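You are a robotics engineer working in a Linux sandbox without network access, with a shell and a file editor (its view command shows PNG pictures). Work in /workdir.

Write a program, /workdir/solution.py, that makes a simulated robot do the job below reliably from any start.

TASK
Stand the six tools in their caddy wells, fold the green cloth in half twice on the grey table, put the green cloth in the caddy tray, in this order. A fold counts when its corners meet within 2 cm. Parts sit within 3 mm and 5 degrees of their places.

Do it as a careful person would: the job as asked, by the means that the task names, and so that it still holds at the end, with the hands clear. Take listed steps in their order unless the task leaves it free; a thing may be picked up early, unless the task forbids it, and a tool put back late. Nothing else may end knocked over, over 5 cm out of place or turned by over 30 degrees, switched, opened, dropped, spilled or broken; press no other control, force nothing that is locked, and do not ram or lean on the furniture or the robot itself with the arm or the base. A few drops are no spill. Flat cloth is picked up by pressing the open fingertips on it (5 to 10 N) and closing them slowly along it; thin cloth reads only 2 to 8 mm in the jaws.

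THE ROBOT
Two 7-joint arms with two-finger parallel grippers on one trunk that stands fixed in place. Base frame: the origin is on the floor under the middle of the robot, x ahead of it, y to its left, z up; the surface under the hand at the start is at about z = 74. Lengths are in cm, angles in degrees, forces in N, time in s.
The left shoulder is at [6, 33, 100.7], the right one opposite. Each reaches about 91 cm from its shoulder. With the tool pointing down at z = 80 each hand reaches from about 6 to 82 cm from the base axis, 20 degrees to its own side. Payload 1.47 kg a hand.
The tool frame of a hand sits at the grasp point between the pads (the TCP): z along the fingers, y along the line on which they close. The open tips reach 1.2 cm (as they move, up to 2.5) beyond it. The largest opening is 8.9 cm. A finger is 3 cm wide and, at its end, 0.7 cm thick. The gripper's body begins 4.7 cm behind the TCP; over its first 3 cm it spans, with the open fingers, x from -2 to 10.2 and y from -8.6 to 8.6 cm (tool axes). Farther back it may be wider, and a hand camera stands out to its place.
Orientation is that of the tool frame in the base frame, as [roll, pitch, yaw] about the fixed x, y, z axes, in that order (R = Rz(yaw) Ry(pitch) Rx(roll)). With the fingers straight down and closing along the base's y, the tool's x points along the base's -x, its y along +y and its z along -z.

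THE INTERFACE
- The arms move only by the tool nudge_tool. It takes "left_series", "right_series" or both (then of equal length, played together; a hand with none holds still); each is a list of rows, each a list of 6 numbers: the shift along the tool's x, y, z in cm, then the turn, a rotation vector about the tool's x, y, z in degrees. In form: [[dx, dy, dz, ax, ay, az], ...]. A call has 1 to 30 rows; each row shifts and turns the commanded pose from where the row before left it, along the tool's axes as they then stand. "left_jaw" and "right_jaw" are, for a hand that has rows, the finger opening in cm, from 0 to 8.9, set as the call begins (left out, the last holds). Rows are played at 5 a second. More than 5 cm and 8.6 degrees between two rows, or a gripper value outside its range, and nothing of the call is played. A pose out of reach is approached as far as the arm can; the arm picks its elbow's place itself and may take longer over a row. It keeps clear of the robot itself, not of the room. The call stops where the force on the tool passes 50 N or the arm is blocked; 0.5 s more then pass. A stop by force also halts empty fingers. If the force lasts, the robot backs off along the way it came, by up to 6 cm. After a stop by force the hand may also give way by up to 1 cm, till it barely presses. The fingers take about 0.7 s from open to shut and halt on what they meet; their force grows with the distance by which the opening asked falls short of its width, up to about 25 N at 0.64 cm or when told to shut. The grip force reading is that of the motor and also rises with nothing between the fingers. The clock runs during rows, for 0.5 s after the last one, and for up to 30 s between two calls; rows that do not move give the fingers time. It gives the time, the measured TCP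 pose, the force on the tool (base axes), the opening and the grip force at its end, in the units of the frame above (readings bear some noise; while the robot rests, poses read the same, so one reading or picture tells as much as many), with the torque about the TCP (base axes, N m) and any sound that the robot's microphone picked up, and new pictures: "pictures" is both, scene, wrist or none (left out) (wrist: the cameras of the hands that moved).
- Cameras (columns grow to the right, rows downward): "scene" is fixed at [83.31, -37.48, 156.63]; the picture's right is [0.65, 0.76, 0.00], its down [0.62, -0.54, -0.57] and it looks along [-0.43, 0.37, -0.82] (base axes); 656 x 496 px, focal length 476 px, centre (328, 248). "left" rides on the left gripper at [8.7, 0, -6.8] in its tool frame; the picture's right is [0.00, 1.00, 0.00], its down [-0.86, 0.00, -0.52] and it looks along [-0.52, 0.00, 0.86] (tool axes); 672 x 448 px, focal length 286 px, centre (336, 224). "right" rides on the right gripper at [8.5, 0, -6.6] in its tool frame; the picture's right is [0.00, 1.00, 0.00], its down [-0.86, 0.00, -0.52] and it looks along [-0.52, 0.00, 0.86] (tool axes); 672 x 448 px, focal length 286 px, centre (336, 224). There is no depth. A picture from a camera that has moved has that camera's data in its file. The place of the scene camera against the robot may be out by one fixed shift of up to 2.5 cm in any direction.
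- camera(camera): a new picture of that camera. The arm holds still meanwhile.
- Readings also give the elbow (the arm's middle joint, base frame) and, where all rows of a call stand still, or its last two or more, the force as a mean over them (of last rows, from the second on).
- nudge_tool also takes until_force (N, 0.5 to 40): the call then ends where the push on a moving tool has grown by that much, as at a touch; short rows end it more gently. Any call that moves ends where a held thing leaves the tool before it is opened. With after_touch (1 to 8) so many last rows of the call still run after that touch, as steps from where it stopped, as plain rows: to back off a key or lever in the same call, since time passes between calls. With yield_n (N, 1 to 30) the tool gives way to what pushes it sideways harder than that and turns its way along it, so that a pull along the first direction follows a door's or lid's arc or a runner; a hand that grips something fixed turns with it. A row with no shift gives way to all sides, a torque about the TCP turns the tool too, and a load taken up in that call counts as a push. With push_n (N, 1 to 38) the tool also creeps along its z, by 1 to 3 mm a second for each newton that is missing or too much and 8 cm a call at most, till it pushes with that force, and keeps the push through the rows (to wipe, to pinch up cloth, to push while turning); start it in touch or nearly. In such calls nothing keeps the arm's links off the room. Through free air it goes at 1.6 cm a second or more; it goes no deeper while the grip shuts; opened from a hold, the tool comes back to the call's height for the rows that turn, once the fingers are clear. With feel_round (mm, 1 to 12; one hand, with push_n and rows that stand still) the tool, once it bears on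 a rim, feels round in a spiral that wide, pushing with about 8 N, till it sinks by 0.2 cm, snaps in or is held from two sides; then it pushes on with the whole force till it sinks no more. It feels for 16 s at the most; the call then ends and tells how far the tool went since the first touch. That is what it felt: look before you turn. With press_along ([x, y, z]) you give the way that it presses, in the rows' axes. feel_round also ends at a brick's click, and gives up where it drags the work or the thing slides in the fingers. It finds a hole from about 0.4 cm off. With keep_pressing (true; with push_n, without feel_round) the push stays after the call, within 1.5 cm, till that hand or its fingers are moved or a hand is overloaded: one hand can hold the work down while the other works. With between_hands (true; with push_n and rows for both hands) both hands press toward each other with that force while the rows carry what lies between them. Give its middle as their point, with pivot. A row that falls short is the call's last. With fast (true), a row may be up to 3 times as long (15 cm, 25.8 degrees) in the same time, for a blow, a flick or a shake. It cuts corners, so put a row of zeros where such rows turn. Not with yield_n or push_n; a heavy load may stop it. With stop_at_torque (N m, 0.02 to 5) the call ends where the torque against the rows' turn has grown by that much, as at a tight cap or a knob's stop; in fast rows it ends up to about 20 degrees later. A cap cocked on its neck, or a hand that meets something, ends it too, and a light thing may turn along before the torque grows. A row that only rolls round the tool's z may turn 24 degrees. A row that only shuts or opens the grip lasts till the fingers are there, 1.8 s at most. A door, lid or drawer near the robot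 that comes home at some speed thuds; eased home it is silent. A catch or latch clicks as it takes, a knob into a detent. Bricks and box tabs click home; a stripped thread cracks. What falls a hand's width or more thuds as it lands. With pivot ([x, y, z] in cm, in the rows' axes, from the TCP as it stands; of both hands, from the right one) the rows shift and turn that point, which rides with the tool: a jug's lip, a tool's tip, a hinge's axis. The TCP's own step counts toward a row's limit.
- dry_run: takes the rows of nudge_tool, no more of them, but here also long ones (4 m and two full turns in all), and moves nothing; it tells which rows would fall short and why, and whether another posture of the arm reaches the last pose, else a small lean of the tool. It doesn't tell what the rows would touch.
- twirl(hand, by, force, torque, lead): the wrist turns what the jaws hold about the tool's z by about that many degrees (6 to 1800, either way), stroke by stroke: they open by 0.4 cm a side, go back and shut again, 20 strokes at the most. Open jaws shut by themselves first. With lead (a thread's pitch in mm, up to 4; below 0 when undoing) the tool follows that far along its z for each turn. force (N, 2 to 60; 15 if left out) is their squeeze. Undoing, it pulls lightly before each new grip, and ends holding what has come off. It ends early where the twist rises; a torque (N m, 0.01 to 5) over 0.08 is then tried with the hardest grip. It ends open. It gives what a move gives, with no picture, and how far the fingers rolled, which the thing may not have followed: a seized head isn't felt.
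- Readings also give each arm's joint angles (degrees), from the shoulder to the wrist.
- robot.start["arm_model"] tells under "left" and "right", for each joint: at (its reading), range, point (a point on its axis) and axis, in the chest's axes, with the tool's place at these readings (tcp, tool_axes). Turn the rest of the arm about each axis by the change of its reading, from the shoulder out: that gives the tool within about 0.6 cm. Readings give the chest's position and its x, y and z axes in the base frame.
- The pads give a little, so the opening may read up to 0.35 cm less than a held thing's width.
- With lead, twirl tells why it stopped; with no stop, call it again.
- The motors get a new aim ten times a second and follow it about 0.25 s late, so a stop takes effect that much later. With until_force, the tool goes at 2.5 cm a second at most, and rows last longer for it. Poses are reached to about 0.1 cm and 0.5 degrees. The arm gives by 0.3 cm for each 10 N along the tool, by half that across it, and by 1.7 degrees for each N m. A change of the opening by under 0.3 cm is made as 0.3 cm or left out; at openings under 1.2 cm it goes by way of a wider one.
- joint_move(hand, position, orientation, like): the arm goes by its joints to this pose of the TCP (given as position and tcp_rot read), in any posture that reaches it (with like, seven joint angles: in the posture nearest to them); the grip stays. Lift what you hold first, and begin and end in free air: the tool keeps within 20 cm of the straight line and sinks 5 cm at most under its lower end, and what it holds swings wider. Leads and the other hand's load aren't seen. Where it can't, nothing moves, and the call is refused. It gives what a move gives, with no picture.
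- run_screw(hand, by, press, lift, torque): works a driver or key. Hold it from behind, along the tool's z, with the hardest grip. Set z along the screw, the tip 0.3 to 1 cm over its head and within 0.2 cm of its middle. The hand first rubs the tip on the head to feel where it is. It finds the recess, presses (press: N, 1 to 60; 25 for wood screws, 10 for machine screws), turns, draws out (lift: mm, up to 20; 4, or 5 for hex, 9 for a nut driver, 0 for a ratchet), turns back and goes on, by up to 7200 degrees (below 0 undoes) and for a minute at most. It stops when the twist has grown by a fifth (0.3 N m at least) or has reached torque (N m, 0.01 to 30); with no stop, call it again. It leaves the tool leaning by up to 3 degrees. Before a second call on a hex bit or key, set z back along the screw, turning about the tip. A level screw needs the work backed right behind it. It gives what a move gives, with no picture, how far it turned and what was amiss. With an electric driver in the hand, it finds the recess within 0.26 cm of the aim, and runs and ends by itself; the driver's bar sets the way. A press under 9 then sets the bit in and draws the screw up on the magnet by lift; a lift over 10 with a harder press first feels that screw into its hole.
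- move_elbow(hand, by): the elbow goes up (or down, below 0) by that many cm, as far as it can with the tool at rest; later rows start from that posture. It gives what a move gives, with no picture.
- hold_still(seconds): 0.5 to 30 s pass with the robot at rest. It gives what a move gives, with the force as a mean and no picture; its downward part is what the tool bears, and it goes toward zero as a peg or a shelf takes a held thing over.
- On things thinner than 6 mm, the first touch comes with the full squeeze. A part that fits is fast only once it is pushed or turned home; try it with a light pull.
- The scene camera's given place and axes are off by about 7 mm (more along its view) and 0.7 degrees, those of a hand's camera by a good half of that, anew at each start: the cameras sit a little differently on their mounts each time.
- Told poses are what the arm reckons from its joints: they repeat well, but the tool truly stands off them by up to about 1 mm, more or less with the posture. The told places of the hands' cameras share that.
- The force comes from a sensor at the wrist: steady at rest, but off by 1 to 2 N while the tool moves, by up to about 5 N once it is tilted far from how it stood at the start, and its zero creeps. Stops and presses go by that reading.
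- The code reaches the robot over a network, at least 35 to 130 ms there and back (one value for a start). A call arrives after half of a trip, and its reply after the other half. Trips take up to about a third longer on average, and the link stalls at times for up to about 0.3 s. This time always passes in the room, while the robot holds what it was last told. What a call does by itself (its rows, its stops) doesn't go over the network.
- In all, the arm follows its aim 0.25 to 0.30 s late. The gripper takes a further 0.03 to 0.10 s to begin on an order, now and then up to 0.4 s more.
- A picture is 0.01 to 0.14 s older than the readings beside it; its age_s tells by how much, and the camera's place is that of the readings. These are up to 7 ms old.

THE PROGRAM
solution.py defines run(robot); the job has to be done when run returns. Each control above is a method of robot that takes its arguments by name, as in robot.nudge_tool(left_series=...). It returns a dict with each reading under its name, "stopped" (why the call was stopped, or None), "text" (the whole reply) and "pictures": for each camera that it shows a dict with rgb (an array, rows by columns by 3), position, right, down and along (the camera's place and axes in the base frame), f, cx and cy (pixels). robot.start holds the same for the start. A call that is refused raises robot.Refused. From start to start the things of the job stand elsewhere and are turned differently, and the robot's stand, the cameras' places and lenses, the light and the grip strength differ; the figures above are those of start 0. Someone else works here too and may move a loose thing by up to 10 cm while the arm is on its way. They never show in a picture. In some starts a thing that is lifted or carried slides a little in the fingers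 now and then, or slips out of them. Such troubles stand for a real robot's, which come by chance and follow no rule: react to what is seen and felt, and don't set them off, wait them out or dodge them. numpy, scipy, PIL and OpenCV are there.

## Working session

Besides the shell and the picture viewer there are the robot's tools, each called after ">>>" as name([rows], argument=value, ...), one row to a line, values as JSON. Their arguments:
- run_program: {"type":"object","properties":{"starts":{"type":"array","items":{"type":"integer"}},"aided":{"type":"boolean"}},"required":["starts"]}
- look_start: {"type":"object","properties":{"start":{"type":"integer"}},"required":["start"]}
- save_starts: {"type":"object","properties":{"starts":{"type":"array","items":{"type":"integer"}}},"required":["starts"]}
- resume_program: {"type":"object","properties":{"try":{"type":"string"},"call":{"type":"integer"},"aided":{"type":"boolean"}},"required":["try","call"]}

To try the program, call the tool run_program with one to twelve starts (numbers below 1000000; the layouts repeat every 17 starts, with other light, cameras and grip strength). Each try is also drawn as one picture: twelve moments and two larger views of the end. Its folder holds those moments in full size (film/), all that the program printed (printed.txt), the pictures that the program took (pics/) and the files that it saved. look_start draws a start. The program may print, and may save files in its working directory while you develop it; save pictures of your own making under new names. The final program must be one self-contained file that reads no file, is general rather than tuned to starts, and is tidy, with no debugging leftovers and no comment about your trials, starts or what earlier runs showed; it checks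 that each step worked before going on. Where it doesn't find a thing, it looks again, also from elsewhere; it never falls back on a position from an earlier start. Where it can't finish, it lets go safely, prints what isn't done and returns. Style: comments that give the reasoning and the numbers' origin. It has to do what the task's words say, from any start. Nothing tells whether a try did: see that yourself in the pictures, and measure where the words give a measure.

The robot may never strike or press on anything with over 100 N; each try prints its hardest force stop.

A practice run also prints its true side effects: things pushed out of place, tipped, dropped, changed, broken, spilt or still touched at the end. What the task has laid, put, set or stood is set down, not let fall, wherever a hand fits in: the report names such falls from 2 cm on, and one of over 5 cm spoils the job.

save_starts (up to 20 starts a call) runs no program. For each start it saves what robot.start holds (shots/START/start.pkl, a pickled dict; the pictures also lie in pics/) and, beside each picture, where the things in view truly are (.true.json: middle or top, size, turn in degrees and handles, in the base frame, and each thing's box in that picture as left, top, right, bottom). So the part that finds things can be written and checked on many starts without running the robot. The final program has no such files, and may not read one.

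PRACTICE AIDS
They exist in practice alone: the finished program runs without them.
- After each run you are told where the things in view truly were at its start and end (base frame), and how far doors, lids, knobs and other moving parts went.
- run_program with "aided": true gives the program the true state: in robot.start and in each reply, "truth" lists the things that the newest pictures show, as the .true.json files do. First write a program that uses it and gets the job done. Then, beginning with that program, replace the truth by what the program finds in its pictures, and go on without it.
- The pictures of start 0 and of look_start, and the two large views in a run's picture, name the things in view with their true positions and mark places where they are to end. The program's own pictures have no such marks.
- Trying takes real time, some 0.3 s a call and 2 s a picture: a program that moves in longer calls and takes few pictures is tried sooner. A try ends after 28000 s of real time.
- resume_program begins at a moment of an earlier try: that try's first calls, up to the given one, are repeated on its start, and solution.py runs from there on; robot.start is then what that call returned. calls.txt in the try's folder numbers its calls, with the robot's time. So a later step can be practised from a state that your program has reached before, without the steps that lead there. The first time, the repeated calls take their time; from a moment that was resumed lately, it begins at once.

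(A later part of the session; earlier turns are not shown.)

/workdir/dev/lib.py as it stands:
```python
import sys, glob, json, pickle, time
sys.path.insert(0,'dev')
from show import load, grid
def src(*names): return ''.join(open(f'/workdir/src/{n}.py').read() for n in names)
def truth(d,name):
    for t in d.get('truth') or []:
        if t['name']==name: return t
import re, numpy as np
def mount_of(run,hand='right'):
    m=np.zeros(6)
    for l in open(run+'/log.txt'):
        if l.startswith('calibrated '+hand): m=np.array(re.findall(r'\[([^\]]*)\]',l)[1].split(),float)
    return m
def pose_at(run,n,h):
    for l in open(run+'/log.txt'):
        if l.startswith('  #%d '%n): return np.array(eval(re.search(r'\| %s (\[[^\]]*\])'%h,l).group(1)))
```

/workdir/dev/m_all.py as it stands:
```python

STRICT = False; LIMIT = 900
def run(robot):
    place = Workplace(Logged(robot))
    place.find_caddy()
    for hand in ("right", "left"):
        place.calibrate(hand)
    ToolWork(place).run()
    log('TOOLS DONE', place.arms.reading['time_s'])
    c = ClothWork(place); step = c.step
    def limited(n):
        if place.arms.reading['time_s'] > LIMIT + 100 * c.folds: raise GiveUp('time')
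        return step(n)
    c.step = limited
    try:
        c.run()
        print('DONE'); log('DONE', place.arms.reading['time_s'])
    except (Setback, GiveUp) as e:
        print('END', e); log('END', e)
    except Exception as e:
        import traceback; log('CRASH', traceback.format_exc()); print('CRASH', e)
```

```bash
cd /workdir && cp -r src src_050 && wc -l src/*.py dev/logger.py dev/m_all.py dev/build.py dev/mock.py && cat src/cloth_do.py
```

```text
   157 src/caddy.py
   756 src/cloth_do.py
   160 src/cloth_see.py
   237 src/motion.py
   225 src/tool_do.py
   179 src/tool_see.py
   111 src/view.py
   131 src/work.py
    91 dev/logger.py
    21 dev/m_all.py
    11 dev/build.py
    53 dev/mock.py
  2132 total


# ---------------------------------------------------------------------------
# Handling the cloth
# ---------------------------------------------------------------------------

AHEAD = np.array([1.0, 0.0])
RIGHT = np.array([0.0, -1.0])
LAY_YAWS = {"left": (0, 180), "right": (-330, -160)}  # the cameras keep off the caddy
STAND_BY = pose((34, 14), 102, 90)


class ClothHands:
    """Pinching, carrying and letting go, in the free part of the table to the right of the caddy."""

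    def __init__(self, place):
        self.place, self.arms = place, place.arms
        self.held = {}  # for each hand that holds the cloth, the opening from which it pinched
        self.measure_room()
        self.where = np.array([45.0, self.line - 18])  # where to look for the cloth
        self.laid_at = None                            # the x of the side that was held last
        self.edge = None                               # the x of the table's near edge, once it has been felt

    def measure_room(self):
        """The cloth is laid ahead of x = start and to the right of y = line.

        The left hand has to pass the caddy 3 cm inside that line, leaning over it where its arm is too short.
        """
        place = self.place
        corners = place.caddy.corners()
        rim = np.vstack([np.linspace(a, b, 20) for a, b in zip(corners, np.roll(corners, 1, axis=0))])
        self.balls = np.vstack([np.c_[on_level(rim, RIM - 0.5), np.full(len(rim), 0.5)]]
                               + [tool.balls() for tool in place.tools if tool.foot is not None])
        self.start = max(place.table.near + 4, 25)
        self.line = min(corners[:, 1].min() - 2.8, -11)
        while min(hand_clearance(in_reach("left", pose((x, self.line - 3), TABLE + 1, yaw)), 3, self.balls)
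                  for x in self.start + np.arange(0, 36, 2) for yaw in (0, 90, 180)) < 1.2:
            self.line -= 0.5
        log('work area', self.start, self.line)  # DEV

    def look(self, folds=0):
        """The cloth's outline from straight above, by the right hand's camera; whole, if that can be had."""
        place, z = self.place, (112.0, 104.0, 98.0)[folds]
        elsewhere = [(45, self.line - 22), place.caddy.middle, (62, self.line - 22), (42, self.line - 45)]
        for attempt in range(6):
            for hand in HANDS:
                place.straighten(hand)
            outside = place.caddy.outside(self.where)
            if outside < 6 or self.where[1] > -12:
                place.park("left")
            elif self.arms.pose("left")[1] < STAND_BY[1] - 3:
                place.go(left=place.way_to("left", STAND_BY))
            view = place.look("right", aimed(on_level(self.where, TABLE), z, -180, tilt=18, off=17))
            outline = Outline(view, (TABLE if outside > 0 else FLOOR) + 0.12 * 2 ** folds)
            if outline.area > 40:
                self.where = outline.middle
                if outline.whole or attempt >= 2:
                    return outline
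                z = min(z + 6, 118)
            elif elsewhere:
                self.where, z = np.array(elsewhere.pop(0)), 114
        raise GiveUp("I can't find the cloth")

    def was_held(self, point):
        return self.laid_at is not None and abs(point[0] - self.laid_at) < 6

    def pinch_pose(self, hand, point, closing, opening, partner=None, level=TABLE, shift=(0, 0)):
        """The best pose for a pinch at the point that closes along the heading: its merit, and the pose.

        Out of easy reach the hand leans, but only about the closing line, so that both fingers
        bear on the cloth; they do so with their inner corners then. `partner` is the other
        hand's point, and `shift` how far this one is to slide.
        """
        side = towards(closing + 90)
        side *= np.sign(side @ (point - SHOULDER[hand][:2]))
        options = []
        for turn in (90, -90):
            yaw, room = free_yaw(hand, point, closing + turn)
            for lean in range(0, 30, 2):
                p = pose(point + 1.3 * min(lean / 6, 1) * side, level, yaw, lean * side)
                if reach_left_over(hand, p) > 1:
                    break
            way = np.linspace(p, p + pose(shift, 0, 0), 1 + int(np.linalg.norm(shift)))
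            clearance = min(hand_clearance(q, opening, self.balls) for q in way)
            merit = -0.08 * lean - 0.15 * max(35 - room, 0) - 10 * max(0.8 - clearance, 0)
            merit -= 5 * max(1 - reach_left_over(hand, p), 0) + 5 * max(1 - self.place.table.inside(point), 0)
            merit -= 2 * max(18.5 - dist(point - 8.6 * towards(yaw), SHOULDER[OTHER[hand]][:2]), 0)  # the camera's room
            if partner is not None:
                # Neither the camera nor the forearm may come near the other hand.
                merit -= 0.4 * max(19 - dist(point - 8 * towards(yaw), partner), 0)
                arm = np.linspace(SHOULDER[hand][:2], point, 20)
                merit -= 0.7 * max(15 - np.linalg.norm(arm - partner, axis=1).min(), 0)
                yaw += wrap(-90 - heading(SIDE[hand] * (partner - point)))
            # To come side by side with the other, the hand shouldn't have to twist the cloth.
            options.append((merit - 0.01 * abs(yaw - np.clip(yaw, *LAY_YAWS[hand])), p))
        return max(options, key=lambda option: option[0])

    def touch_down(self, poses, before, opening):
        """Set the open fingers on the cloth at the poses (by hand), if it still lies as the outline `before` shows."""
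        place = self.place
        between, ways = np.mean([p[:2] for p in poses.values()], axis=0), {}
        for hand, p in poses.items():
            # Two hands do their turning 7 cm farther out, where their cameras can't meet.
            out = pose(p[:2] + 7 * unit(p[:2] - between), CLEAR, p[3], p[4:])
            way = place.way_to(hand, out)
            ways[hand] = [in_reach(hand, q, 1) for q in (way[0], way[-1], at_height(p, CLEAR), at_height(p, TABLE + 11))]
        place.go(**ways, jaw=opening, rest=1, look=True)
        for hand, p in poses.items():
            self.check_unmoved(hand, before, p[:2])
        DEV_pinch(self, poses)  # DEV
        self.sink(poses, opening)

    def check_unmoved(self, hand, before, point):
        agreement = before.agreement(Outline(self.place.view(hand), before.z), point)
        log('  same', hand, agreement)  # DEV
        if agreement < 0.75:
            raise Setback("the cloth isn't where it was")

    def sink(self, poses, opening):
        arms = self.arms
        over = {hand: at_height(p, p[2] + 2.5) for hand, p in poses.items()}
        arms.move(**over, jaw=opening, step=1.5, until_force=4)
        if any(dist(arms.pose(hand)[:2], p[:2]) > 0.6 or arms.pose(hand)[2] > p[2] + 3.5 for hand, p in over.items()):
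            raise Setback("a hand doesn't get to the cloth")
        depth = 0.5 + TIP - finger_tips(opening)
        arms.move(**{hand: at_height(p, p[2] - depth) for hand, p in poses.items()}, step=0.45, until_force=3)

    def slide(self, shifts, push):
        """Move the hands over the table while they press on it."""
        self.arms.move(**{hand: self.arms.pose(hand) + pose(shift, 0, 0) for hand, shift in shifts.items()},
                       step=0.6, push_n=push)

    def pinch(self, poses, before, tries, slack=None, slowly=False):
        """Pinch the cloth up, with each (opening, push) of the tries in turn till the fingers hold it.

        Empty fingers shut to under 0.15 cm; cloth keeps them 0.2 or more apart.
        With `slack`, each hand first slides that far.
        """
        arms = self.arms
        self.touch_down(poses, before, tries[0][0])
        for attempt, (opening, push) in enumerate(tries):
            if attempt:
                self.sink(poses, opening)
            arms.stay(poses, 2, push_n=push)
            if slack:
                self.slide({hand: slack[hand] for hand in poses}, push)
            for jaw in (*np.arange(opening - 0.5, 1.4, -0.5), 0) if slowly else (0,):
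                arms.stay(poses, 1, jaw=jaw, push_n=push)
            log('  GRIP', opening, push, *[arms.gap(hand) for hand in poses])  # DEV
            missed = {hand: p for hand, p in poses.items() if arms.gap(hand) < 0.18}
            self.held.update({hand: opening for hand in poses if hand not in missed})
            if missed:
                # Opened on the cloth, the fingers spread out again what they've gathered.
                arms.stay(missed, 1, jaw=opening, push_n=push)
            arms.move(**{hand: at_height(arms.pose(hand), p[2] + 1.5) for hand, p in poses.items()}, step=1)
            poses = missed
            if not missed:
                return
        if self.held:
            self.press_open(6)
        self.rise(missed)
        raise Setback("the fingers missed the cloth")

    def carry(self, **move):
        """A move with the cloth in the fingers."""
        self.place.go(**move)
        self.check_grip()

    def check_grip(self):
        if any(self.arms.gap(hand) < 0.09 for hand in self.held):
            raise Setback("the cloth slipped out")

    def rise(self, hands):
        self.arms.move(**{hand: in_reach(hand, self.arms.pose(hand) + pose((0, 0), 4, 0), 1) for hand in hands}, step=1.5)

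    def release(self, way=np.zeros(2), opening=3.0):
        """Open, draw the fingers off the cloth along `way`, and rise."""
        hands, self.held = list(self.held), {}
        if hands:
            self.arms.stay(hands, jaw=opening)
            self.arms.move(**{hand: in_reach(hand, self.arms.pose(hand) + pose(way, 0.2, 0), 1) for hand in hands}, step=1.5)
            self.rise(hands)

    def press_open(self, push, strokes=None):
        """Let go by undoing the pinch: the fingers open while they bear on the cloth, and may stroke it flat."""
        arms, held = self.arms, self.held
        arms.move(**{hand: at_height(arms.pose(hand), TABLE - 0.5) for hand in held}, step=0.45, until_force=1.5)
        arms.stay(held, 1, push_n=push)
        arms.stay(held, 1, jaw=max(held.values()), push_n=push)
        self.held = {}
        if strokes:
            self.slide(strokes, 2)
        self.rise(held)

    def put_down(self):
        """After a setback: set down what is still held, so that it doesn't fall, and let go."""
        arms, ways = self.arms, {}
        for hand in self.held:
            p = arms.pose(hand)
            if p[2] > TABLE + 4 and arms.gap(hand) > 0.09:
                xy = np.array([self.start + 6, self.line - 5 - 15 * (hand == "right" and len(ways))])
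                high = TABLE + 44 if self.place.caddy.outside(p[:2]) < 4 else p[2]
                # It sinks with a drag toward the robot, so that it isn't crumpled.
                ways[hand] = [in_reach(hand, pose(*way, p[3]))
                              for way in ((p, high), (xy + 20 * AHEAD + 3 * RIGHT, high), (xy, TABLE + 2))]
                self.where, self.laid_at = xy + 10 * AHEAD, None
        if len(ways) == 1:
            empty = OTHER[next(iter(ways))]
            arms.move(**{empty: self.place.way_to(empty, PARKED[empty])})
        if ways:
            arms.move(**ways, step=3)
        self.release()

    def lift_side_by_side(self, x, y, z, spare):
        """Bring the left hand up to x, y, z and the right one beside it, `spare` closer; returns their yaws."""
        left, right = self.arms.pose("left"), self.arms.pose("right")
        apart, turn = dist(left[:2], right[:2]), wrap(-90 - heading(right[:2] - left[:2]))
        yaws = {hand: np.clip(p[3] + turn, *LAY_YAWS[hand]) for hand, p in zip(HANDS, (left, right))}
        ways = {"left": [], "right": []}
        for share, rise in ((0, 0.3), (0.25, 0.7), (0.5, 1), (0.75, 1), (1, 1)):
            xy = left[:2] + share * ((x, y) - left[:2])
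            # The robot keeps its hands 19.5 cm apart.
            reach = max(apart - spare, min(apart, 20)) * towards(-90 - (1 - share) * turn)
            for hand, p, point in zip(HANDS, (left, right), (xy, xy + reach)):
                there = pose(point, p[2] + rise * (z - p[2]), p[3] + share * (yaws[hand] - p[3]))
                ways[hand].append(in_reach(hand, there))
        self.carry(**ways, step=3, rest=1)
        return yaws

    def lay(self, ends, yaws, way, path, step):
        """Carry the cloth along a path of (distance from the hands' ends along `way`, height, lean)."""
        ways = {hand: [in_reach(hand, pose(xy + on * way, z, yaws[hand], -lean * way)) for on, z, lean in path]
                for hand, xy in ends.items()}
        self.carry(**{hand: poses[0] for hand, poses in ways.items()}, step=3, rest=2)
        self.carry(**{hand: poses[1:] for hand, poses in ways.items()}, step=step)

    def shift_into_reach(self, outline, point):
        """The least shift of the cloth, on the free table, that lets the left hand work upright at the point."""
        shifts = np.array(list(itertools.product(np.arange(-30, 31, 1.5), repeat=2)))
        edge, there = outline.points[::10] + shifts[:, None], point + shifts
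        swept = np.min([self.place.caddy.outside(edge - share * shifts[:, None]).min(axis=1) for share in (0, 0.3, 0.6)], axis=0)
        trouble = np.maximum([np.linalg.norm(there - SHOULDER["left"][:2], axis=1) - 70,
                              5 - self.place.caddy.outside(there),
                              30 * (min(2, self.place.caddy.outside(outline.points).min()) - swept),
                              3 * (2 - self.place.table.inside(edge).min(axis=1)),
                              3 * (edge[..., 0].max(axis=1) - self.start - 42)], 0)
        return shifts[np.argmin(np.linalg.norm(shifts, axis=1) + 4 * trouble.sum(axis=0))]

    def drag(self, outline, shift):
        """Slide the cloth over the table under two fingers, which press near the edge that leads."""
        way, options = unit(shift), []
        for on, aside in itertools.product(np.arange(-4, 24, 1.5), (0, -3, 3)):
            point = outline.centre + on * way + aside * across(way)
            if outline.covers(point + 2.8 * towards(np.arange(0, 360, 45)).T).all():
                options.append((on - abs(aside), point))
        for _, point in sorted(options, key=lambda option: -option[0]):
            merit, p = self.pinch_pose("right", point, heading(way) + 90, 3, shift=shift)
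            if merit > -3:
                log('  DRAG', shift)  # DEV
                self.touch_down({"right": p}, outline, 3)
                self.arms.stay(["right"], 2, push_n=5)
                self.slide({"right": shift}, 5)
                self.rise(["right"])
                self.where, self.laid_at = outline.middle + shift, self.laid_at and self.laid_at + shift[0]
                return True
< truncated lines 280-517 >
...side it hangs 30 cm deep, held across (38 cm apart) 22 cm. Then it
        # will lie as a triangle, and the left hand has to get at its corner again.
        hang = np.interp(apart, (31, 38), (29.5, 23))
        way = -1 if apart > 28.5 else way
        log('STRETCH', apart, arms.gap('left'), arms.gap('right'), way, 'side' if hold.by_side else 'tips', 'FLIP' * turn_over)  # DEV
        x = hands.start + (hang + 4) * (way > 0)
        path = [(-hang - 4, hang + 2), (-hang - 1, hang - 1), (-hang / 2, hang / 2 - 0.5), (0, 3.3)]
        ends = {"left": np.array([x, y]), "right": np.array([x, y - apart])}
        hands.lay(ends, yaws, way * AHEAD, [(on, TABLE + z, 0) for on, z in path], step=2.5)
        # Each corner sticks down out of its pinch. It's set down with a move toward the other hand, so that it's laid outward.
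        landing = ((2, {"left": 0.8, "right": 3.3}), (0, {"left": 0.6, "right": 0.6}))
        hands.carry(**{hand: [in_reach(hand, pose(ends[hand] + sway * RIGHT, TABLE + z[hand], yaws[hand])) for sway, z in landing]
                       for hand in HANDS}, step=1)
        hands.press_open(3, {hand: 1.5 * way * AHEAD - SIDE[hand] * (overhang - 2.7) * RIGHT for hand in HANDS})
        hands.where, hands.laid_at = np.array([x - way * hang / 2, y - apart / 2]), x

    def fetch(self, outline):
        """With the right hand alone, lift the cloth by a tip and draw it out toward the left hand."""
        hands, caddy, options = self.hands, self.hands.place.caddy, []
        spots = [(tip.point + 3 * tip.inward, tip.inward, min(tip.doubt, 3)) for tip in outline.corners]
        spots += [(edge + 3 * unit(outline.centre - edge), outline.centre - edge, 6) for edge in outline.points[::20]]
        for point, inward, doubt in spots:
            level = caddy.level(point)
            if outline.covers(point) and all(caddy.level(point + 3 * way) == level for way in towards(np.arange(0, 360, 45)).T):
                for turn in (90, 50, 130):
                    merit, p = hands.pinch_pose("right", point, heading(inward) + turn, 4.2, level=level)
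                    if merit > -4:
                        options.append((merit - doubt + 0.5 * self.chance.normal(), p))
        if not options:
            raise GiveUp("I can't get at the cloth")
        p = max(options, key=lambda option: option[0])[1]
        log('  FETCH')  # DEV
        hands.place.park("left")
        hands.pinch({"right": p}, outline, ON_A_HEAP)
        # By a corner it hangs 42 cm deep.
        hands.carry(right=in_reach("right", at_height(p, TABLE + 45)), step=3)
        end = np.array([hands.start + 7, hands.line - 4])
        hands.lay({"right": end}, {"right": np.clip(p[3], -300, -240)}, -RIGHT,
                  [(-40, TABLE + 45, 0), (-40, TABLE + 39, 0), (-20, TABLE + 17, 0), (-2, TABLE + 2, 0), (0, TABLE + 1, 0)], step=3)
        hands.press_open(3)
        hands.where, hands.laid_at, self.widest = end + 18 * RIGHT, None, 0.0


# ---------------------------------------------------------------------------
# Folding the cloth and putting it in the tray
#
# Lifted by its middle line, the cloth's halves hang together; laid down with a
# drag, their corners trail together.
# ---------------------------------------------------------------------------

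STEPS = 40
DIAGONAL = 21.8  # of the twice folded cloth, whose bends take up 0.3 cm of each side
EDGE_Y = -55.5   # where the right hand gets under the table's edge: the robot's platform ends at y = -48
FAR_PARKED = pose((22, 62), 104, 150)


class ClothWork:
    def __init__(self, place):
        self.place, self.arms = place, place.arms
        self.hands = ClothHands(place)
        self.spreading = Spreading(self.hands)
        self.folds, self.fold_way = 0, RIGHT  # the folds made so far, and the way that the last one faces

    def middle_line(self, box):
        """The middles of the open cloth's left and right sides."""
        log('  square', np.array([heading(box.way), box.length, box.width, box.misfit]), *DEV_square(self, box.middle, box.way))  # DEV
        corners = box.corners()[0]
        ends = []
        for side, (near, far) in ((-1, corners[:2, 1]), (1, corners[:1:-1, 1])):
            # Ripples lie where it was held, so the middle is reckoned from the end that trailed.
            held = sum(end * self.hands.was_held(box.to_base((0, end * box.width / 2))) for end in (-1, 1))
            along = (near + far) / 2 + 0.15 + 0.45 * held * max(CLOTH - (far - near), 0)
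            ends.append(box.to_base((box.edge(0, side, along, 2.5), along)))
        DEV_aim(self, ends)  # DEV
        return ends

    def lay_fold(self, ends, yaws, way):
        """Lay the hanging halves along `way`, so that the hands end at `ends`, and let go.

        They hang 14 cm. An 8 cm drag on their edges turns both backward, and the lean tips the fold over forward.
        """
        path = ((-26, 17.5, 0), (-25, 14.2, 0), (-17, 12.3, 0), (-13.5, 11, 0), (-2, 1.8, 20), (0, 0.8, 20))
        self.hands.lay(ends, yaws, way, [(on, TABLE + z, lean) for on, z, lean in path], step=2)
        self.hands.release(2.5 * way, opening=1.5)
        self.hands.where, self.hands.laid_at = np.mean(list(ends.values()), axis=0) - 7 * way, None
        self.folds, self.fold_way = self.folds + 1, way

    def fold_once(self, outline, box):
        """Both hands lift the middle line by its ends."""
        hands, ends = self.hands, self.middle_line(box)
        line = unit(ends[1] - ends[0])
        merits, poses = zip(*(hands.pinch_pose(hand, end + 1.3 * SIDE[hand] * line, heading(line) + 90, 4.5, other)
                              for hand, end, other in zip(HANDS, ends, ends[::-1])))
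        log('  fold merits', merits)  # DEV
        if min(merits) < -2.5:
            shift = hands.shift_into_reach(outline, ends[0])
            if np.linalg.norm(shift) < 1 or not hands.drag(outline, shift):
                self.spreading.step(outline, box)
            return
        self.spreading.allowed += 1  # a pinch that misses leaves a harmless ripple
        hands.pinch(dict(zip(HANDS, poses)), outline, [(4.5, 8)], slowly=True)
        self.spreading.allowed -= 1
        apart = dist(self.arms.pose("left")[:2], self.arms.pose("right")[:2]) - 0.2
        x, y = max(hands.start + 6, 39 + 0.4 * (hands.line + 11)), hands.line - 3
        yaws = hands.lift_side_by_side(x + 26, y, TABLE + 17.5, spare=0.2)
        self.lay_fold({"left": np.array([x, y]), "right": np.array([x, y - apart])}, yaws, -AHEAD)
        hands.laid_at = x

    def at_edge(self, end, inward, overhang):
        """Where to grip, if the cloth's `end` hangs about that far over the table's edge, at the right place."""
        if self.hands.edge is None:
            self.hands.feel_edge()
        over = self.hands.edge - end[0]
        point = end + inward * (over - 0.2) / max(inward[0], 0.1)
        log('  at edge', over, heading(inward), point)  # DEV
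        if abs(over - overhang) < 0.4 and abs(heading(inward)) < 12 and abs(point[1] - EDGE_Y) < 2.5:
            return point
        return None

    def fold_again(self, outline, box):
        """Take one short side by its faces and carry it over onto the other."""
        hands, way = self.hands, -across(box.way)
        line = GRIP - box.length / 2
        far = box.to_base((line, box.edge(1, -1, line, 4)))
        end = far - (CLOTH - 0.2) * way  # reckoned from the other end, since an overhang droops
        point = self.at_edge(end, way, 1.75)
        if point is None:
            middle = (far + end) / 2 - line * box.way
            goal = np.array([hands.edge - 1.65 + (CLOTH - 0.2) / 2, EDGE_Y - line])
            hands.tow(outline, way, 8.5, [middle, goal], [0, -wrap(heading(way))])
            hands.where, self.fold_way = goal, -RIGHT
            return
        yaw = hands.take_overhang(outline, point, way, layers=2)
        # The fingertips go round the middle line. The folded side droops beside them; they come
        # down from that side, so that it's laid out flat.
        middle = (far + end) / 2
        radius = dist(middle, point)
        arc = ((-0.9, 0.35, 0, 45), (-0.55, 0.75, 0.15, 15), (0, 0.95, 0.5, -20), (0.45, 0.8, 1, -40),
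               (0.73, 0.54, 1, -40), (0.91, 0.3, 0.4, -40), (1, 0.14, 0, -40))
        hands.carry(right=[pose(middle + on * radius * way + SWEEP * aside * box.way, TABLE + z * radius, yaw, lean * way)
                           for on, z, aside, lean in arc], step=2, rest=1)
        hands.release(4 * way, opening=2)
        hands.where, self.folds, self.fold_way = middle + CLOTH / 4 * way, 2, -way

    def tray_plan(self, hang):
        """The best way to lay the cloth, which hangs so deep by its four corners, along a diagonal of the tray.

        Its lower tip is drawn in over the rim, which turns that tip backward, and the hand ends by the wells.
        Layers that bend at the fingers slide on each other. So the cloth is laid the same way up as it was
        gripped, and the hand leans toward it as far as there's room.
        """
        hands, caddy, options = self.hands, self.place.caddy, []
        tray = caddy.to_base(TRAY_MIDDLE)
        for side, lean, low in itertools.product((45, 135), (40, 30, 20, 10, 0), (1.6, 2.1, 2.6)):
            way = towards(caddy.yaw + side)
            tip, yaw = tray - DIAGONAL / 2 * way, free_yaw("right", tray, heading(way) - 90)[0]
            # From where the tip is to lie: the distance, the height over the tray's floor and the share of the lean.
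            path = ((-7, hang + 3.5, 0), (-6.5, hang + 0.6, 0), (-2, hang + 0.3, 0), (2, hang - 0.8, 0.3),
                    (7, hang - 5, 0.7), (hang - 4.8, 6.3, 1), (hang - 0.7 * low, low, 1), (hang + 1, low + 2, 1))
            poses = [in_reach("right", pose(tip + on * way, FLOOR + z, yaw, -share * lean * way), 1.5)
                     for on, z, share in path]
            clearance = min(hand_clearance(p, 1.8, hands.balls) for p in poses[-3:])
            room = min(yaw_room("right", wrist(p), yaw) for p in poses)
            merit = 8 * min(clearance, 0.6) + 0.15 * min(room, 30) - 0.3 * low
            merit -= 0.04 * (poses[-1][4:] @ way) + 0.1 * abs(poses[-1][4:] @ across(way))
            merit -= 0.03 * np.linalg.norm(poses[0][4:]) + sum(max(1 - reach_left_over("right", p), 0) for p in poses)
            options.append((merit, poses, way, (side, lean, low, round(clearance, 2), round(room))))
        merit, poses, way, clearance = max(options, key=lambda option: option[0])
        log('** tray plan', round(merit, 1), clearance, poses[0], poses[-2])  # DEV
        return poses, way

    def put_in_tray(self, outline, box):
        """Grip the four corners by their faces, so that they stay together, and lay the cloth in the tray."""
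        place, hands = self.place, self.hands
        way = unit(box.way - across(box.way))  # from the corners to the cloth's former middle
        end = box.to_base(box.corner(1, -1)[0]) - DIAGONAL * way
        point = self.at_edge(end, way, 2.8)
        if point is None:
            # While it turns, its corners keep off the shirts that lie on the right.
            turn, goal = -wrap(heading(way)), np.array([hands.edge - 2.6 + 9.5, EDGE_Y])
            start = end + 9.5 * way
            via = (start + goal) / 2 - abs(turn) / 30 * RIGHT
            hands.tow(outline, way, 6, [start, via, goal], [0, 0.45 * turn, turn])
            hands.where, self.fold_way = goal + (4, 0), towards(45)
            return
        hang = DIAGONAL - dist(point, end)
        poses, drawn = self.tray_plan(hang)
        place.go(left=place.way_to("left", FAR_PARKED))
        yaw = hands.take_overhang(outline, point, way, layers=4)
        high = CLEAR + hang
        lift = ((1.5, 4, 50), (5, 11, 25), (9, 18, 5), (12, 23, 0), (14, high - TABLE, 0))
        hands.carry(right=[pose(point + on * way, TABLE + z, yaw, lean * way) for on, z, lean in lift], step=2)
        # With the elbow out, as it is from the grip, the arm wouldn't get across to the tray.
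        place.raise_elbow("right")
        via = pose((46, -22), high, np.clip(poses[0][3], -270, -150))
        hands.carry(right=[via, in_reach("right", pose(poses[0], high, poses[0][3]), 1.5), poses[0]], step=2.5, turn=6, rest=4)
        hands.carry(right=poses[1:-1], step=1.5, rest=1)
        DEV_shot(self, 'laid')  # DEV
        self.arms.stay(["right"], jaw=1.8)
        hands.held = {}
        place.go(right=[poses[-1], at_height(poses[-1], CLEAR)], step=1.5)
        hands.where, self.fold_way = place.caddy.to_base(TRAY_MIDDLE), towards(heading(drawn) + 225)

    def well_folded(self, outline, box):
        """Whether the outline is that of the folded cloth with its corners together.

        A layer that ends 1.2 cm short leaves the other 0.6 cm longer than the 15.9 cm of
        a true half. One that lies askew widens the open side and notches its corner.
        """
        if np.abs(box.size - (CLOTH / 2, CLOTH / self.folds)).max() > 2.5 or box.misfit > 3.2:
            return False
        _, blunt, sides = box.corners()
        log('** sides', self.folds, sides, blunt, DEV_layers(self, box))  # DEV
        if outline.points[:, 0].min() < self.place.table.near + 0.5:
            return True  # it droops over the table's edge, and was measured before it was slid there
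        if not STRICT: return True  # DEV
        if self.folds == 1:
            return np.all(np.abs(sides[1::2] - 15.9) < 0.6) and sides[0] < 32.7 and blunt[:2].max() < 0.85
        return np.all(np.abs(sides - 15.9) < 1)

    def step(self, setbacks):
        """Look at the cloth and do what it needs next; returns whether it lies folded in the tray."""
        outline = self.hands.look(self.folds)
        box = outline.box(self.fold_way)
        DEV_state(self, outline, box)  # DEV
        # After three setbacks running, the cloth is laid out anew.
        if self.folds and (setbacks >= 3 or not self.well_folded(outline, box)):
            self.folds, self.fold_way, box = 0, RIGHT, outline.box(RIGHT)
        if self.folds == 2 and self.place.caddy.outside(box.middle) < 0:
            return True
        if self.folds == 2:
            self.put_in_tray(outline, box)
        elif self.folds == 1:
            self.fold_again(outline, box)
        elif setbacks < 3 and self.spreading.lies_open(outline, box):
            self.fold_once(outline, box)
        else:
            self.spreading.step(outline, box)
        return False

    def run(self):
        setbacks = 0
        for _ in range(STEPS):
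            try:
                if self.step(setbacks):
                    return
                setbacks = 0
            except Setback as setback:
                log('SETBACK', setback)  # DEV
                setbacks += 1
                self.hands.put_down()
                for hand in HANDS if setbacks > 1 else ():
                    self.place.straighten(hand, anyway=True)
        raise GiveUp("the cloth won't lie as it should")
```

```bash
cd /workdir && cat dev/logger.py dev/m_all.py dev/build.py dev/mock.py
```

```text
import time as _time, pickle as _pickle
np.set_printoptions(precision=2, suppress=True, linewidth=200)
_logf = open('log.txt', 'w', buffering=1)
def log(*a): print(*a, file=_logf)
class Logged:
    """development only: logs every call, keeps the pictures"""
    def __init__(s, robot):
        s._r = robot; s.start = robot.start; s.Refused = robot.Refused; s.n = 0; s.tr = robot.start.get('truth', []); s.last = robot.start
        s.t0 = _time.time()
    def truth(s, name):
        for t in s.tr:
            if t['name'] == name: return t
    def __getattr__(s, name):
        def f(**a):
            t = _time.time()
            r = getattr(s._r, name)(**a)
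            s.n += 1
            if 'truth' in r: s.tr = r['truth']
            if 'left_position' in r: s.last = r
            hs = [h for h in ('left', 'right') if h + '_series' in a or a.get('hand') == h]
            o = ' '.join('%s=%s' % (k, v) for k, v in a.items() if not k.endswith('series') and k != 'pictures')
            st = (r.get('stopped') or '')
            st = 'TOUCH' if 'as much as was asked' in st else st[:90]
            log('  #%d %s w%.0f t%s %s %s' % (s.n, name[:5], _time.time() - s.t0, r.get('time_s'), o, st),
                  *['| %s %s %s F%s g%s %s j7 %s' % (h[0], np.round(Arms.pose(type('A', (Arms,), {'reading': r, '__init__': lambda s: None})(), h), 2).tolist(), len(a.get(h + '_series', [])), r.get(h + '_force'), r.get(h + '_finger_gap'), r.get(h + '_grip_force'), r[h + '_joint angles'][6]) for h in hs if h + '_position' in r])
            known = ('left_', 'right_', 'chest', 'time_s', 'left joints', 'right joints', 'stopped in', 'stops so far')
            for l in r['text'].split('\n'):
                if not l.startswith(known) and l != 'taken': log('      >', l[:260])
            if r.get('pictures'):
                d = {k: v for k, v in s.last.items() if k not in ('pictures', 'text')}
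                d['truth'] = s.tr
                d['pictures'] = {c: {**p, 'rgb': cv2.imencode('.png', np.ascontiguousarray(p['rgb'][..., ::-1]))[1]} for c, p in r['pictures'].items()}
                _pickle.dump(d, open('r%03d.pkl' % s.n, 'wb'))
                c = s.truth('green cloth')
                if c: log('      cloth', c.get('own_corners'), c.get('lies_open'), c.get('top_z'))
            return r
        return f
def DEV_truth(s, tool):
    t = s.arms.robot.truth(tool.name)
    return ('T', t['centre'], t['tilt']) if t else ()
def DEV_corners(s):
    t = s.arms.robot.truth('green cloth')
    return np.array(t['own_corners']) if t else None
def DEV_square(s, middle, way):
    c = DEV_corners(s)
    if c is None: return ()
    l = (c[:, :2] - middle) @ np.array([way, across(way)]).T
    return 'in', np.round(np.c_[15.3 - np.abs(l), c[:, 2] - 74.1], 1).tolist()
def DEV_pinch(s, poses):
    c = DEV_corners(s)
    if c is None: return
    for h, p in poses.items():
        d = np.linalg.norm(c[:, :2] - p[:2], axis=1); k = d.argmin()
        log('  PINCH', h[0], 'ABCD'[k], '%.1f' % d[k], 'closing off diag %.0f' % abs(wrap(p[3] + 90 - heading(p[:2] - c[k, :2]), 180)), 'lean %.0f' % np.linalg.norm(p[4:]))
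def DEV_meet(s):
    c = DEV_corners(s)
    if c is None: return ''
    d = np.linalg.norm(c[:, None] - c, axis=2)
    return 'MEET ' + str(np.round(np.sort(d[np.triu_indices(4, 1)]), 1).tolist())
def DEV_state(s, outline, box):
    c = DEV_corners(s); extra = []
    if s.folds:
        extra = [np.array([box.length, box.width, box.misfit]), DEV_meet(s), s.place.caddy.to_own(box.middle)]
        if c is not None:
            l = np.c_[(c[:, :2] - box.middle) @ box.axes.T, c[:, 2] - TABLE]
            log('  corners', np.round(l[np.argsort(-l[:, 2])], 1).tolist())
    if c is not None and not s.folds and outline.area > 850:
        # how far each true corner is from where a square through the others would put it
        try:
            ideal = [box.corner(*e) for e in ((-1, -1), (-1, 1), (1, 1), (1, -1))]
            pts = np.array([box.to_base(m) for m, _ in ideal])
            log('  ears', *['%s%.1f/%.1f%s' % ('ABCD'[k], np.linalg.norm(pts - c[k, :2], axis=1).min(), ideal[np.linalg.norm(pts - c[k, :2], axis=1).argmin()][1], '^%.1f' % (c[k, 2] - 74.1) if c[k, 2] > 74.25 else '') for k in range(4)])
        except Exception: pass
    log('== %s' % ('spread', 'fold1', 'fold2')[s.folds], round(outline.area), *extra, s.arms.robot.n)
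def DEV_shot(s, label):
    s.arms.stay(['right'], 1, pictures='wrist'); c = DEV_corners(s)
    if c is not None: log('**', label, s.arms.gap('right'), DEV_meet(s), np.round(c - s.arms.pose('right')[:3], 1).tolist(), s.arms.reading['right_joint angles'], s.arms.robot.n)
def DEV_aim(s, ends):
    C = DEV_corners(s)
    if C is None: return
    line = ends[1] - ends[0]; a, b = (C[:, :2] - np.mean(ends, axis=0)) @ line, (C[:, :2] - np.mean(ends, axis=0)) @ across(line)
    pairs = [(int(np.argmax(k * a + b)), int(np.argmax(k * a - b))) for k in (-1, 1)]
    log('** aim1', *['%.1f' % ((e - C[list(p), :2].mean(0)) @ across(unit(line))) for e, p in zip(ends, pairs)])
def DEV_layers(s, box):
    c = DEV_corners(s)
    if c is None: return ''
    l = np.c_[(c[:, :2] - box.middle) @ box.axes.T, c[:, 2] - TABLE]; l = l[np.argsort(-l[:, 2])]
    if s.folds == 2: return ' '.join(str(np.round(p - l[3], 1)) for p in l[:3]) + ' max ' + DEV_meet(s).split()[-1][:-1]
    return ' '.join(str(np.round(p[0] - p[-1], 1)) for p in (l[l[:, 1] > 0], l[l[:, 1] < 0]) if len(p))
STRICT = True; SKIM = 0.2; GRIP = 6.5; SWEEP = 3.5

STRICT = False; LIMIT = 900
def run(robot):
    place = Workplace(Logged(robot))
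    place.find_caddy()
    for hand in ("right", "left"):
        place.calibrate(hand)
    ToolWork(place).run()
    log('TOOLS DONE', place.arms.reading['time_s'])
    c = ClothWork(place); step = c.step
    def limited(n):
        if place.arms.reading['time_s'] > LIMIT + 100 * c.folds: raise GiveUp('time')
        return step(n)
    c.step = limited
    try:
        c.run()
        print('DONE'); log('DONE', place.arms.reading['time_s'])
    except (Setback, GiveUp) as e:
        print('END', e); log('END', e)
    except Exception as e:
        import traceback; log('CRASH', traceback.format_exc()); print('CRASH', e)
"""build.py main.py [modules..]  -> dev solution;  build.py final -> final"""
import sys
MODS=['motion','view','caddy','tool_see','cloth_see','work','tool_do','cloth_do']
import os
s=''.join(open(f'src/{n}.py').read() for n in MODS if os.path.exists(f'src/{n}.py'))
if sys.argv[1]=='final':
    s+=open('src/main.py').read()
    s=''.join(l for l in s.splitlines(True) if not l.rstrip().endswith('# DEV'))
else:
    s+=open('dev/logger.py').read()+open(sys.argv[1]).read()
open('solution.py','w').write(s); compile(s,'solution.py','exec'); print(len(s.splitlines()),'lines')
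"""kinematic stand-in for the robot: runs the cloth actions on saved outlines to catch coding errors"""
from lib import *
import os
os.chdir('/tmp'); 
exec(src('motion','view','caddy','tool_see','cloth_see','work','tool_do','cloth_do')); exec(open('/workdir/dev/logger.py').read()); os.chdir('/workdir')
log=print if os.environ.get('V') else (lambda *a:None)
SWAY=2; RIDGE=6.5; LEAN=8; HOVER=.5; BIAS=.2; FOLD1=(4.5,8)
class Mock:
    Refused=KeyError; n=0
    def __init__(s):
        s.P={'left':pose((34,14),102,90),'right':pose((40,-40),110,-180)}; s.S={h:(p[:3]-TIP*axes(p)[:,2],axes(p)) for h,p in s.P.items()}; s.g={'left':8.9,'right':8.9}; s.yaw={h:p[3] for h,p in s.P.items()}; s.t=0; s.start=s.read()
    def truth(s,n): return None
    def read(s,stopped=None):
        r={'stopped':stopped,'pictures':{}}
        for h,(t,R) in s.S.items():
            tip=t+TIP*R[:,2]; j7=SIDE[h]*(s.yaw[h]-heading(tip[:2]-SHOULDER[h][:2]))-180
            if abs(j7)>172: print('   J7',h,round(j7),tip)
            r.update({h+'_position':t,h+'_tcp_rot':Rotation.from_matrix(R).as_euler('xyz',degrees=True),h+'_finger_gap':s.g[h],h+'_grip_force':20,h+'_force':[0,0,0],h+'_joint angles':[0]*6+[j7]})
        return r
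    def nudge_tool(s,**a):
        hs=[h for h in HANDS if h+'_series' in a]; n=len(a[hs[0]+'_series']); assert all(len(a[h+'_series'])==n for h in hs) and 1<=n<=30
        s.t+=n*.2+.6; json.dumps(a)
        for h in hs:
            if h+'_jaw' in a: s.g[h]=max(a[h+'_jaw'],s.thick)
        for k in range(n):
            for h in hs:
                row=np.array(a[h+'_series'][k]); assert np.linalg.norm(row[:3])<5 and np.linalg.norm(row[3:])<8.6,row
                t,R=s.S[h]; s.S[h]=(t+R@row[:3],R@Rotation.from_rotvec(row[3:],degrees=True).as_matrix()); s.yaw[h]+=wrap(heading(-s.S[h][1][:2,0])-s.yaw[h])
            if 'until_force' in a and s.S['right'][1][2,2]<-.6 and (any(s.S[h][0][2]<TABLE+2.6 for h in hs) or (a['until_force']==1.5 and hs==['right'] and dist(s.S['left'][0],s.S['right'][0])>22 and s.S['right'][0][2]>100)): return s.read('touch')
        return s.read()
    def move_elbow(s,**a): json.dumps(a); return s.read()
    def joint_move(s,**a): json.dumps(a); return s.read()
def setup(run):
    if not any(l.startswith('calibrated') for l in open(run+'/log.txt')): run='runs/037_start0'
    L=[l for l in open(run+'/log.txt') if l.startswith('calibrated')][-1]
    place=Workplace(Mock()); place.caddy=Caddy(np.array(re.findall(r'\[([^\]]*)\]',L)[0].split(),float)); place.table.near,place.table.left=map(float,L.split()[-2:])
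    for t in place.tools: t.foot=on_level(place.caddy.well(t.well),FLOOR)
    return place,run
Outline.agreement=lambda *a:1
STRICT=False
for run in sorted(glob.glob('runs/'+sys.argv[1])):
    for l in open(run+'/log.txt'):
        if not l.startswith(('== spread','== fold')): continue
        place,cal=setup(run)
        n=int(l.split()[-1]); d=load(f'{run}/r{n:03d}.pkl'); v=View(d['pictures']['right'],mount_of(cal)); o=Outline(v,TABLE+.12)
        place.view=lambda h:v; c=ClothWork(place); c.spreading.allowed=3; c.hands.laid_at=0; c.hands.look=lambda f:o; c.hands.edge=23.5 if place.table.near>22 else 18.5
        c.folds=int(l[7]) if 'fold' in l else 0
        if c.folds: c.fold_way=(-AHEAD if c.folds==1 else -AHEAD) if o.points[:,0].min()>c.hands.edge else (-RIGHT if c.folds==1 else towards(45))
        Mock.thick=.25*max(c.folds,1); w='f%d'%c.folds; c.spreading.stroked=[1.2]*(n%2)
        try: c.step(0)
        except Setback as s: w='SB '+str(s); c.hands.put_down()
        print(run[5:],n,w,'>',c.folds,'%.0fs'%place.arms.robot.t,end='; ')
    print()
```

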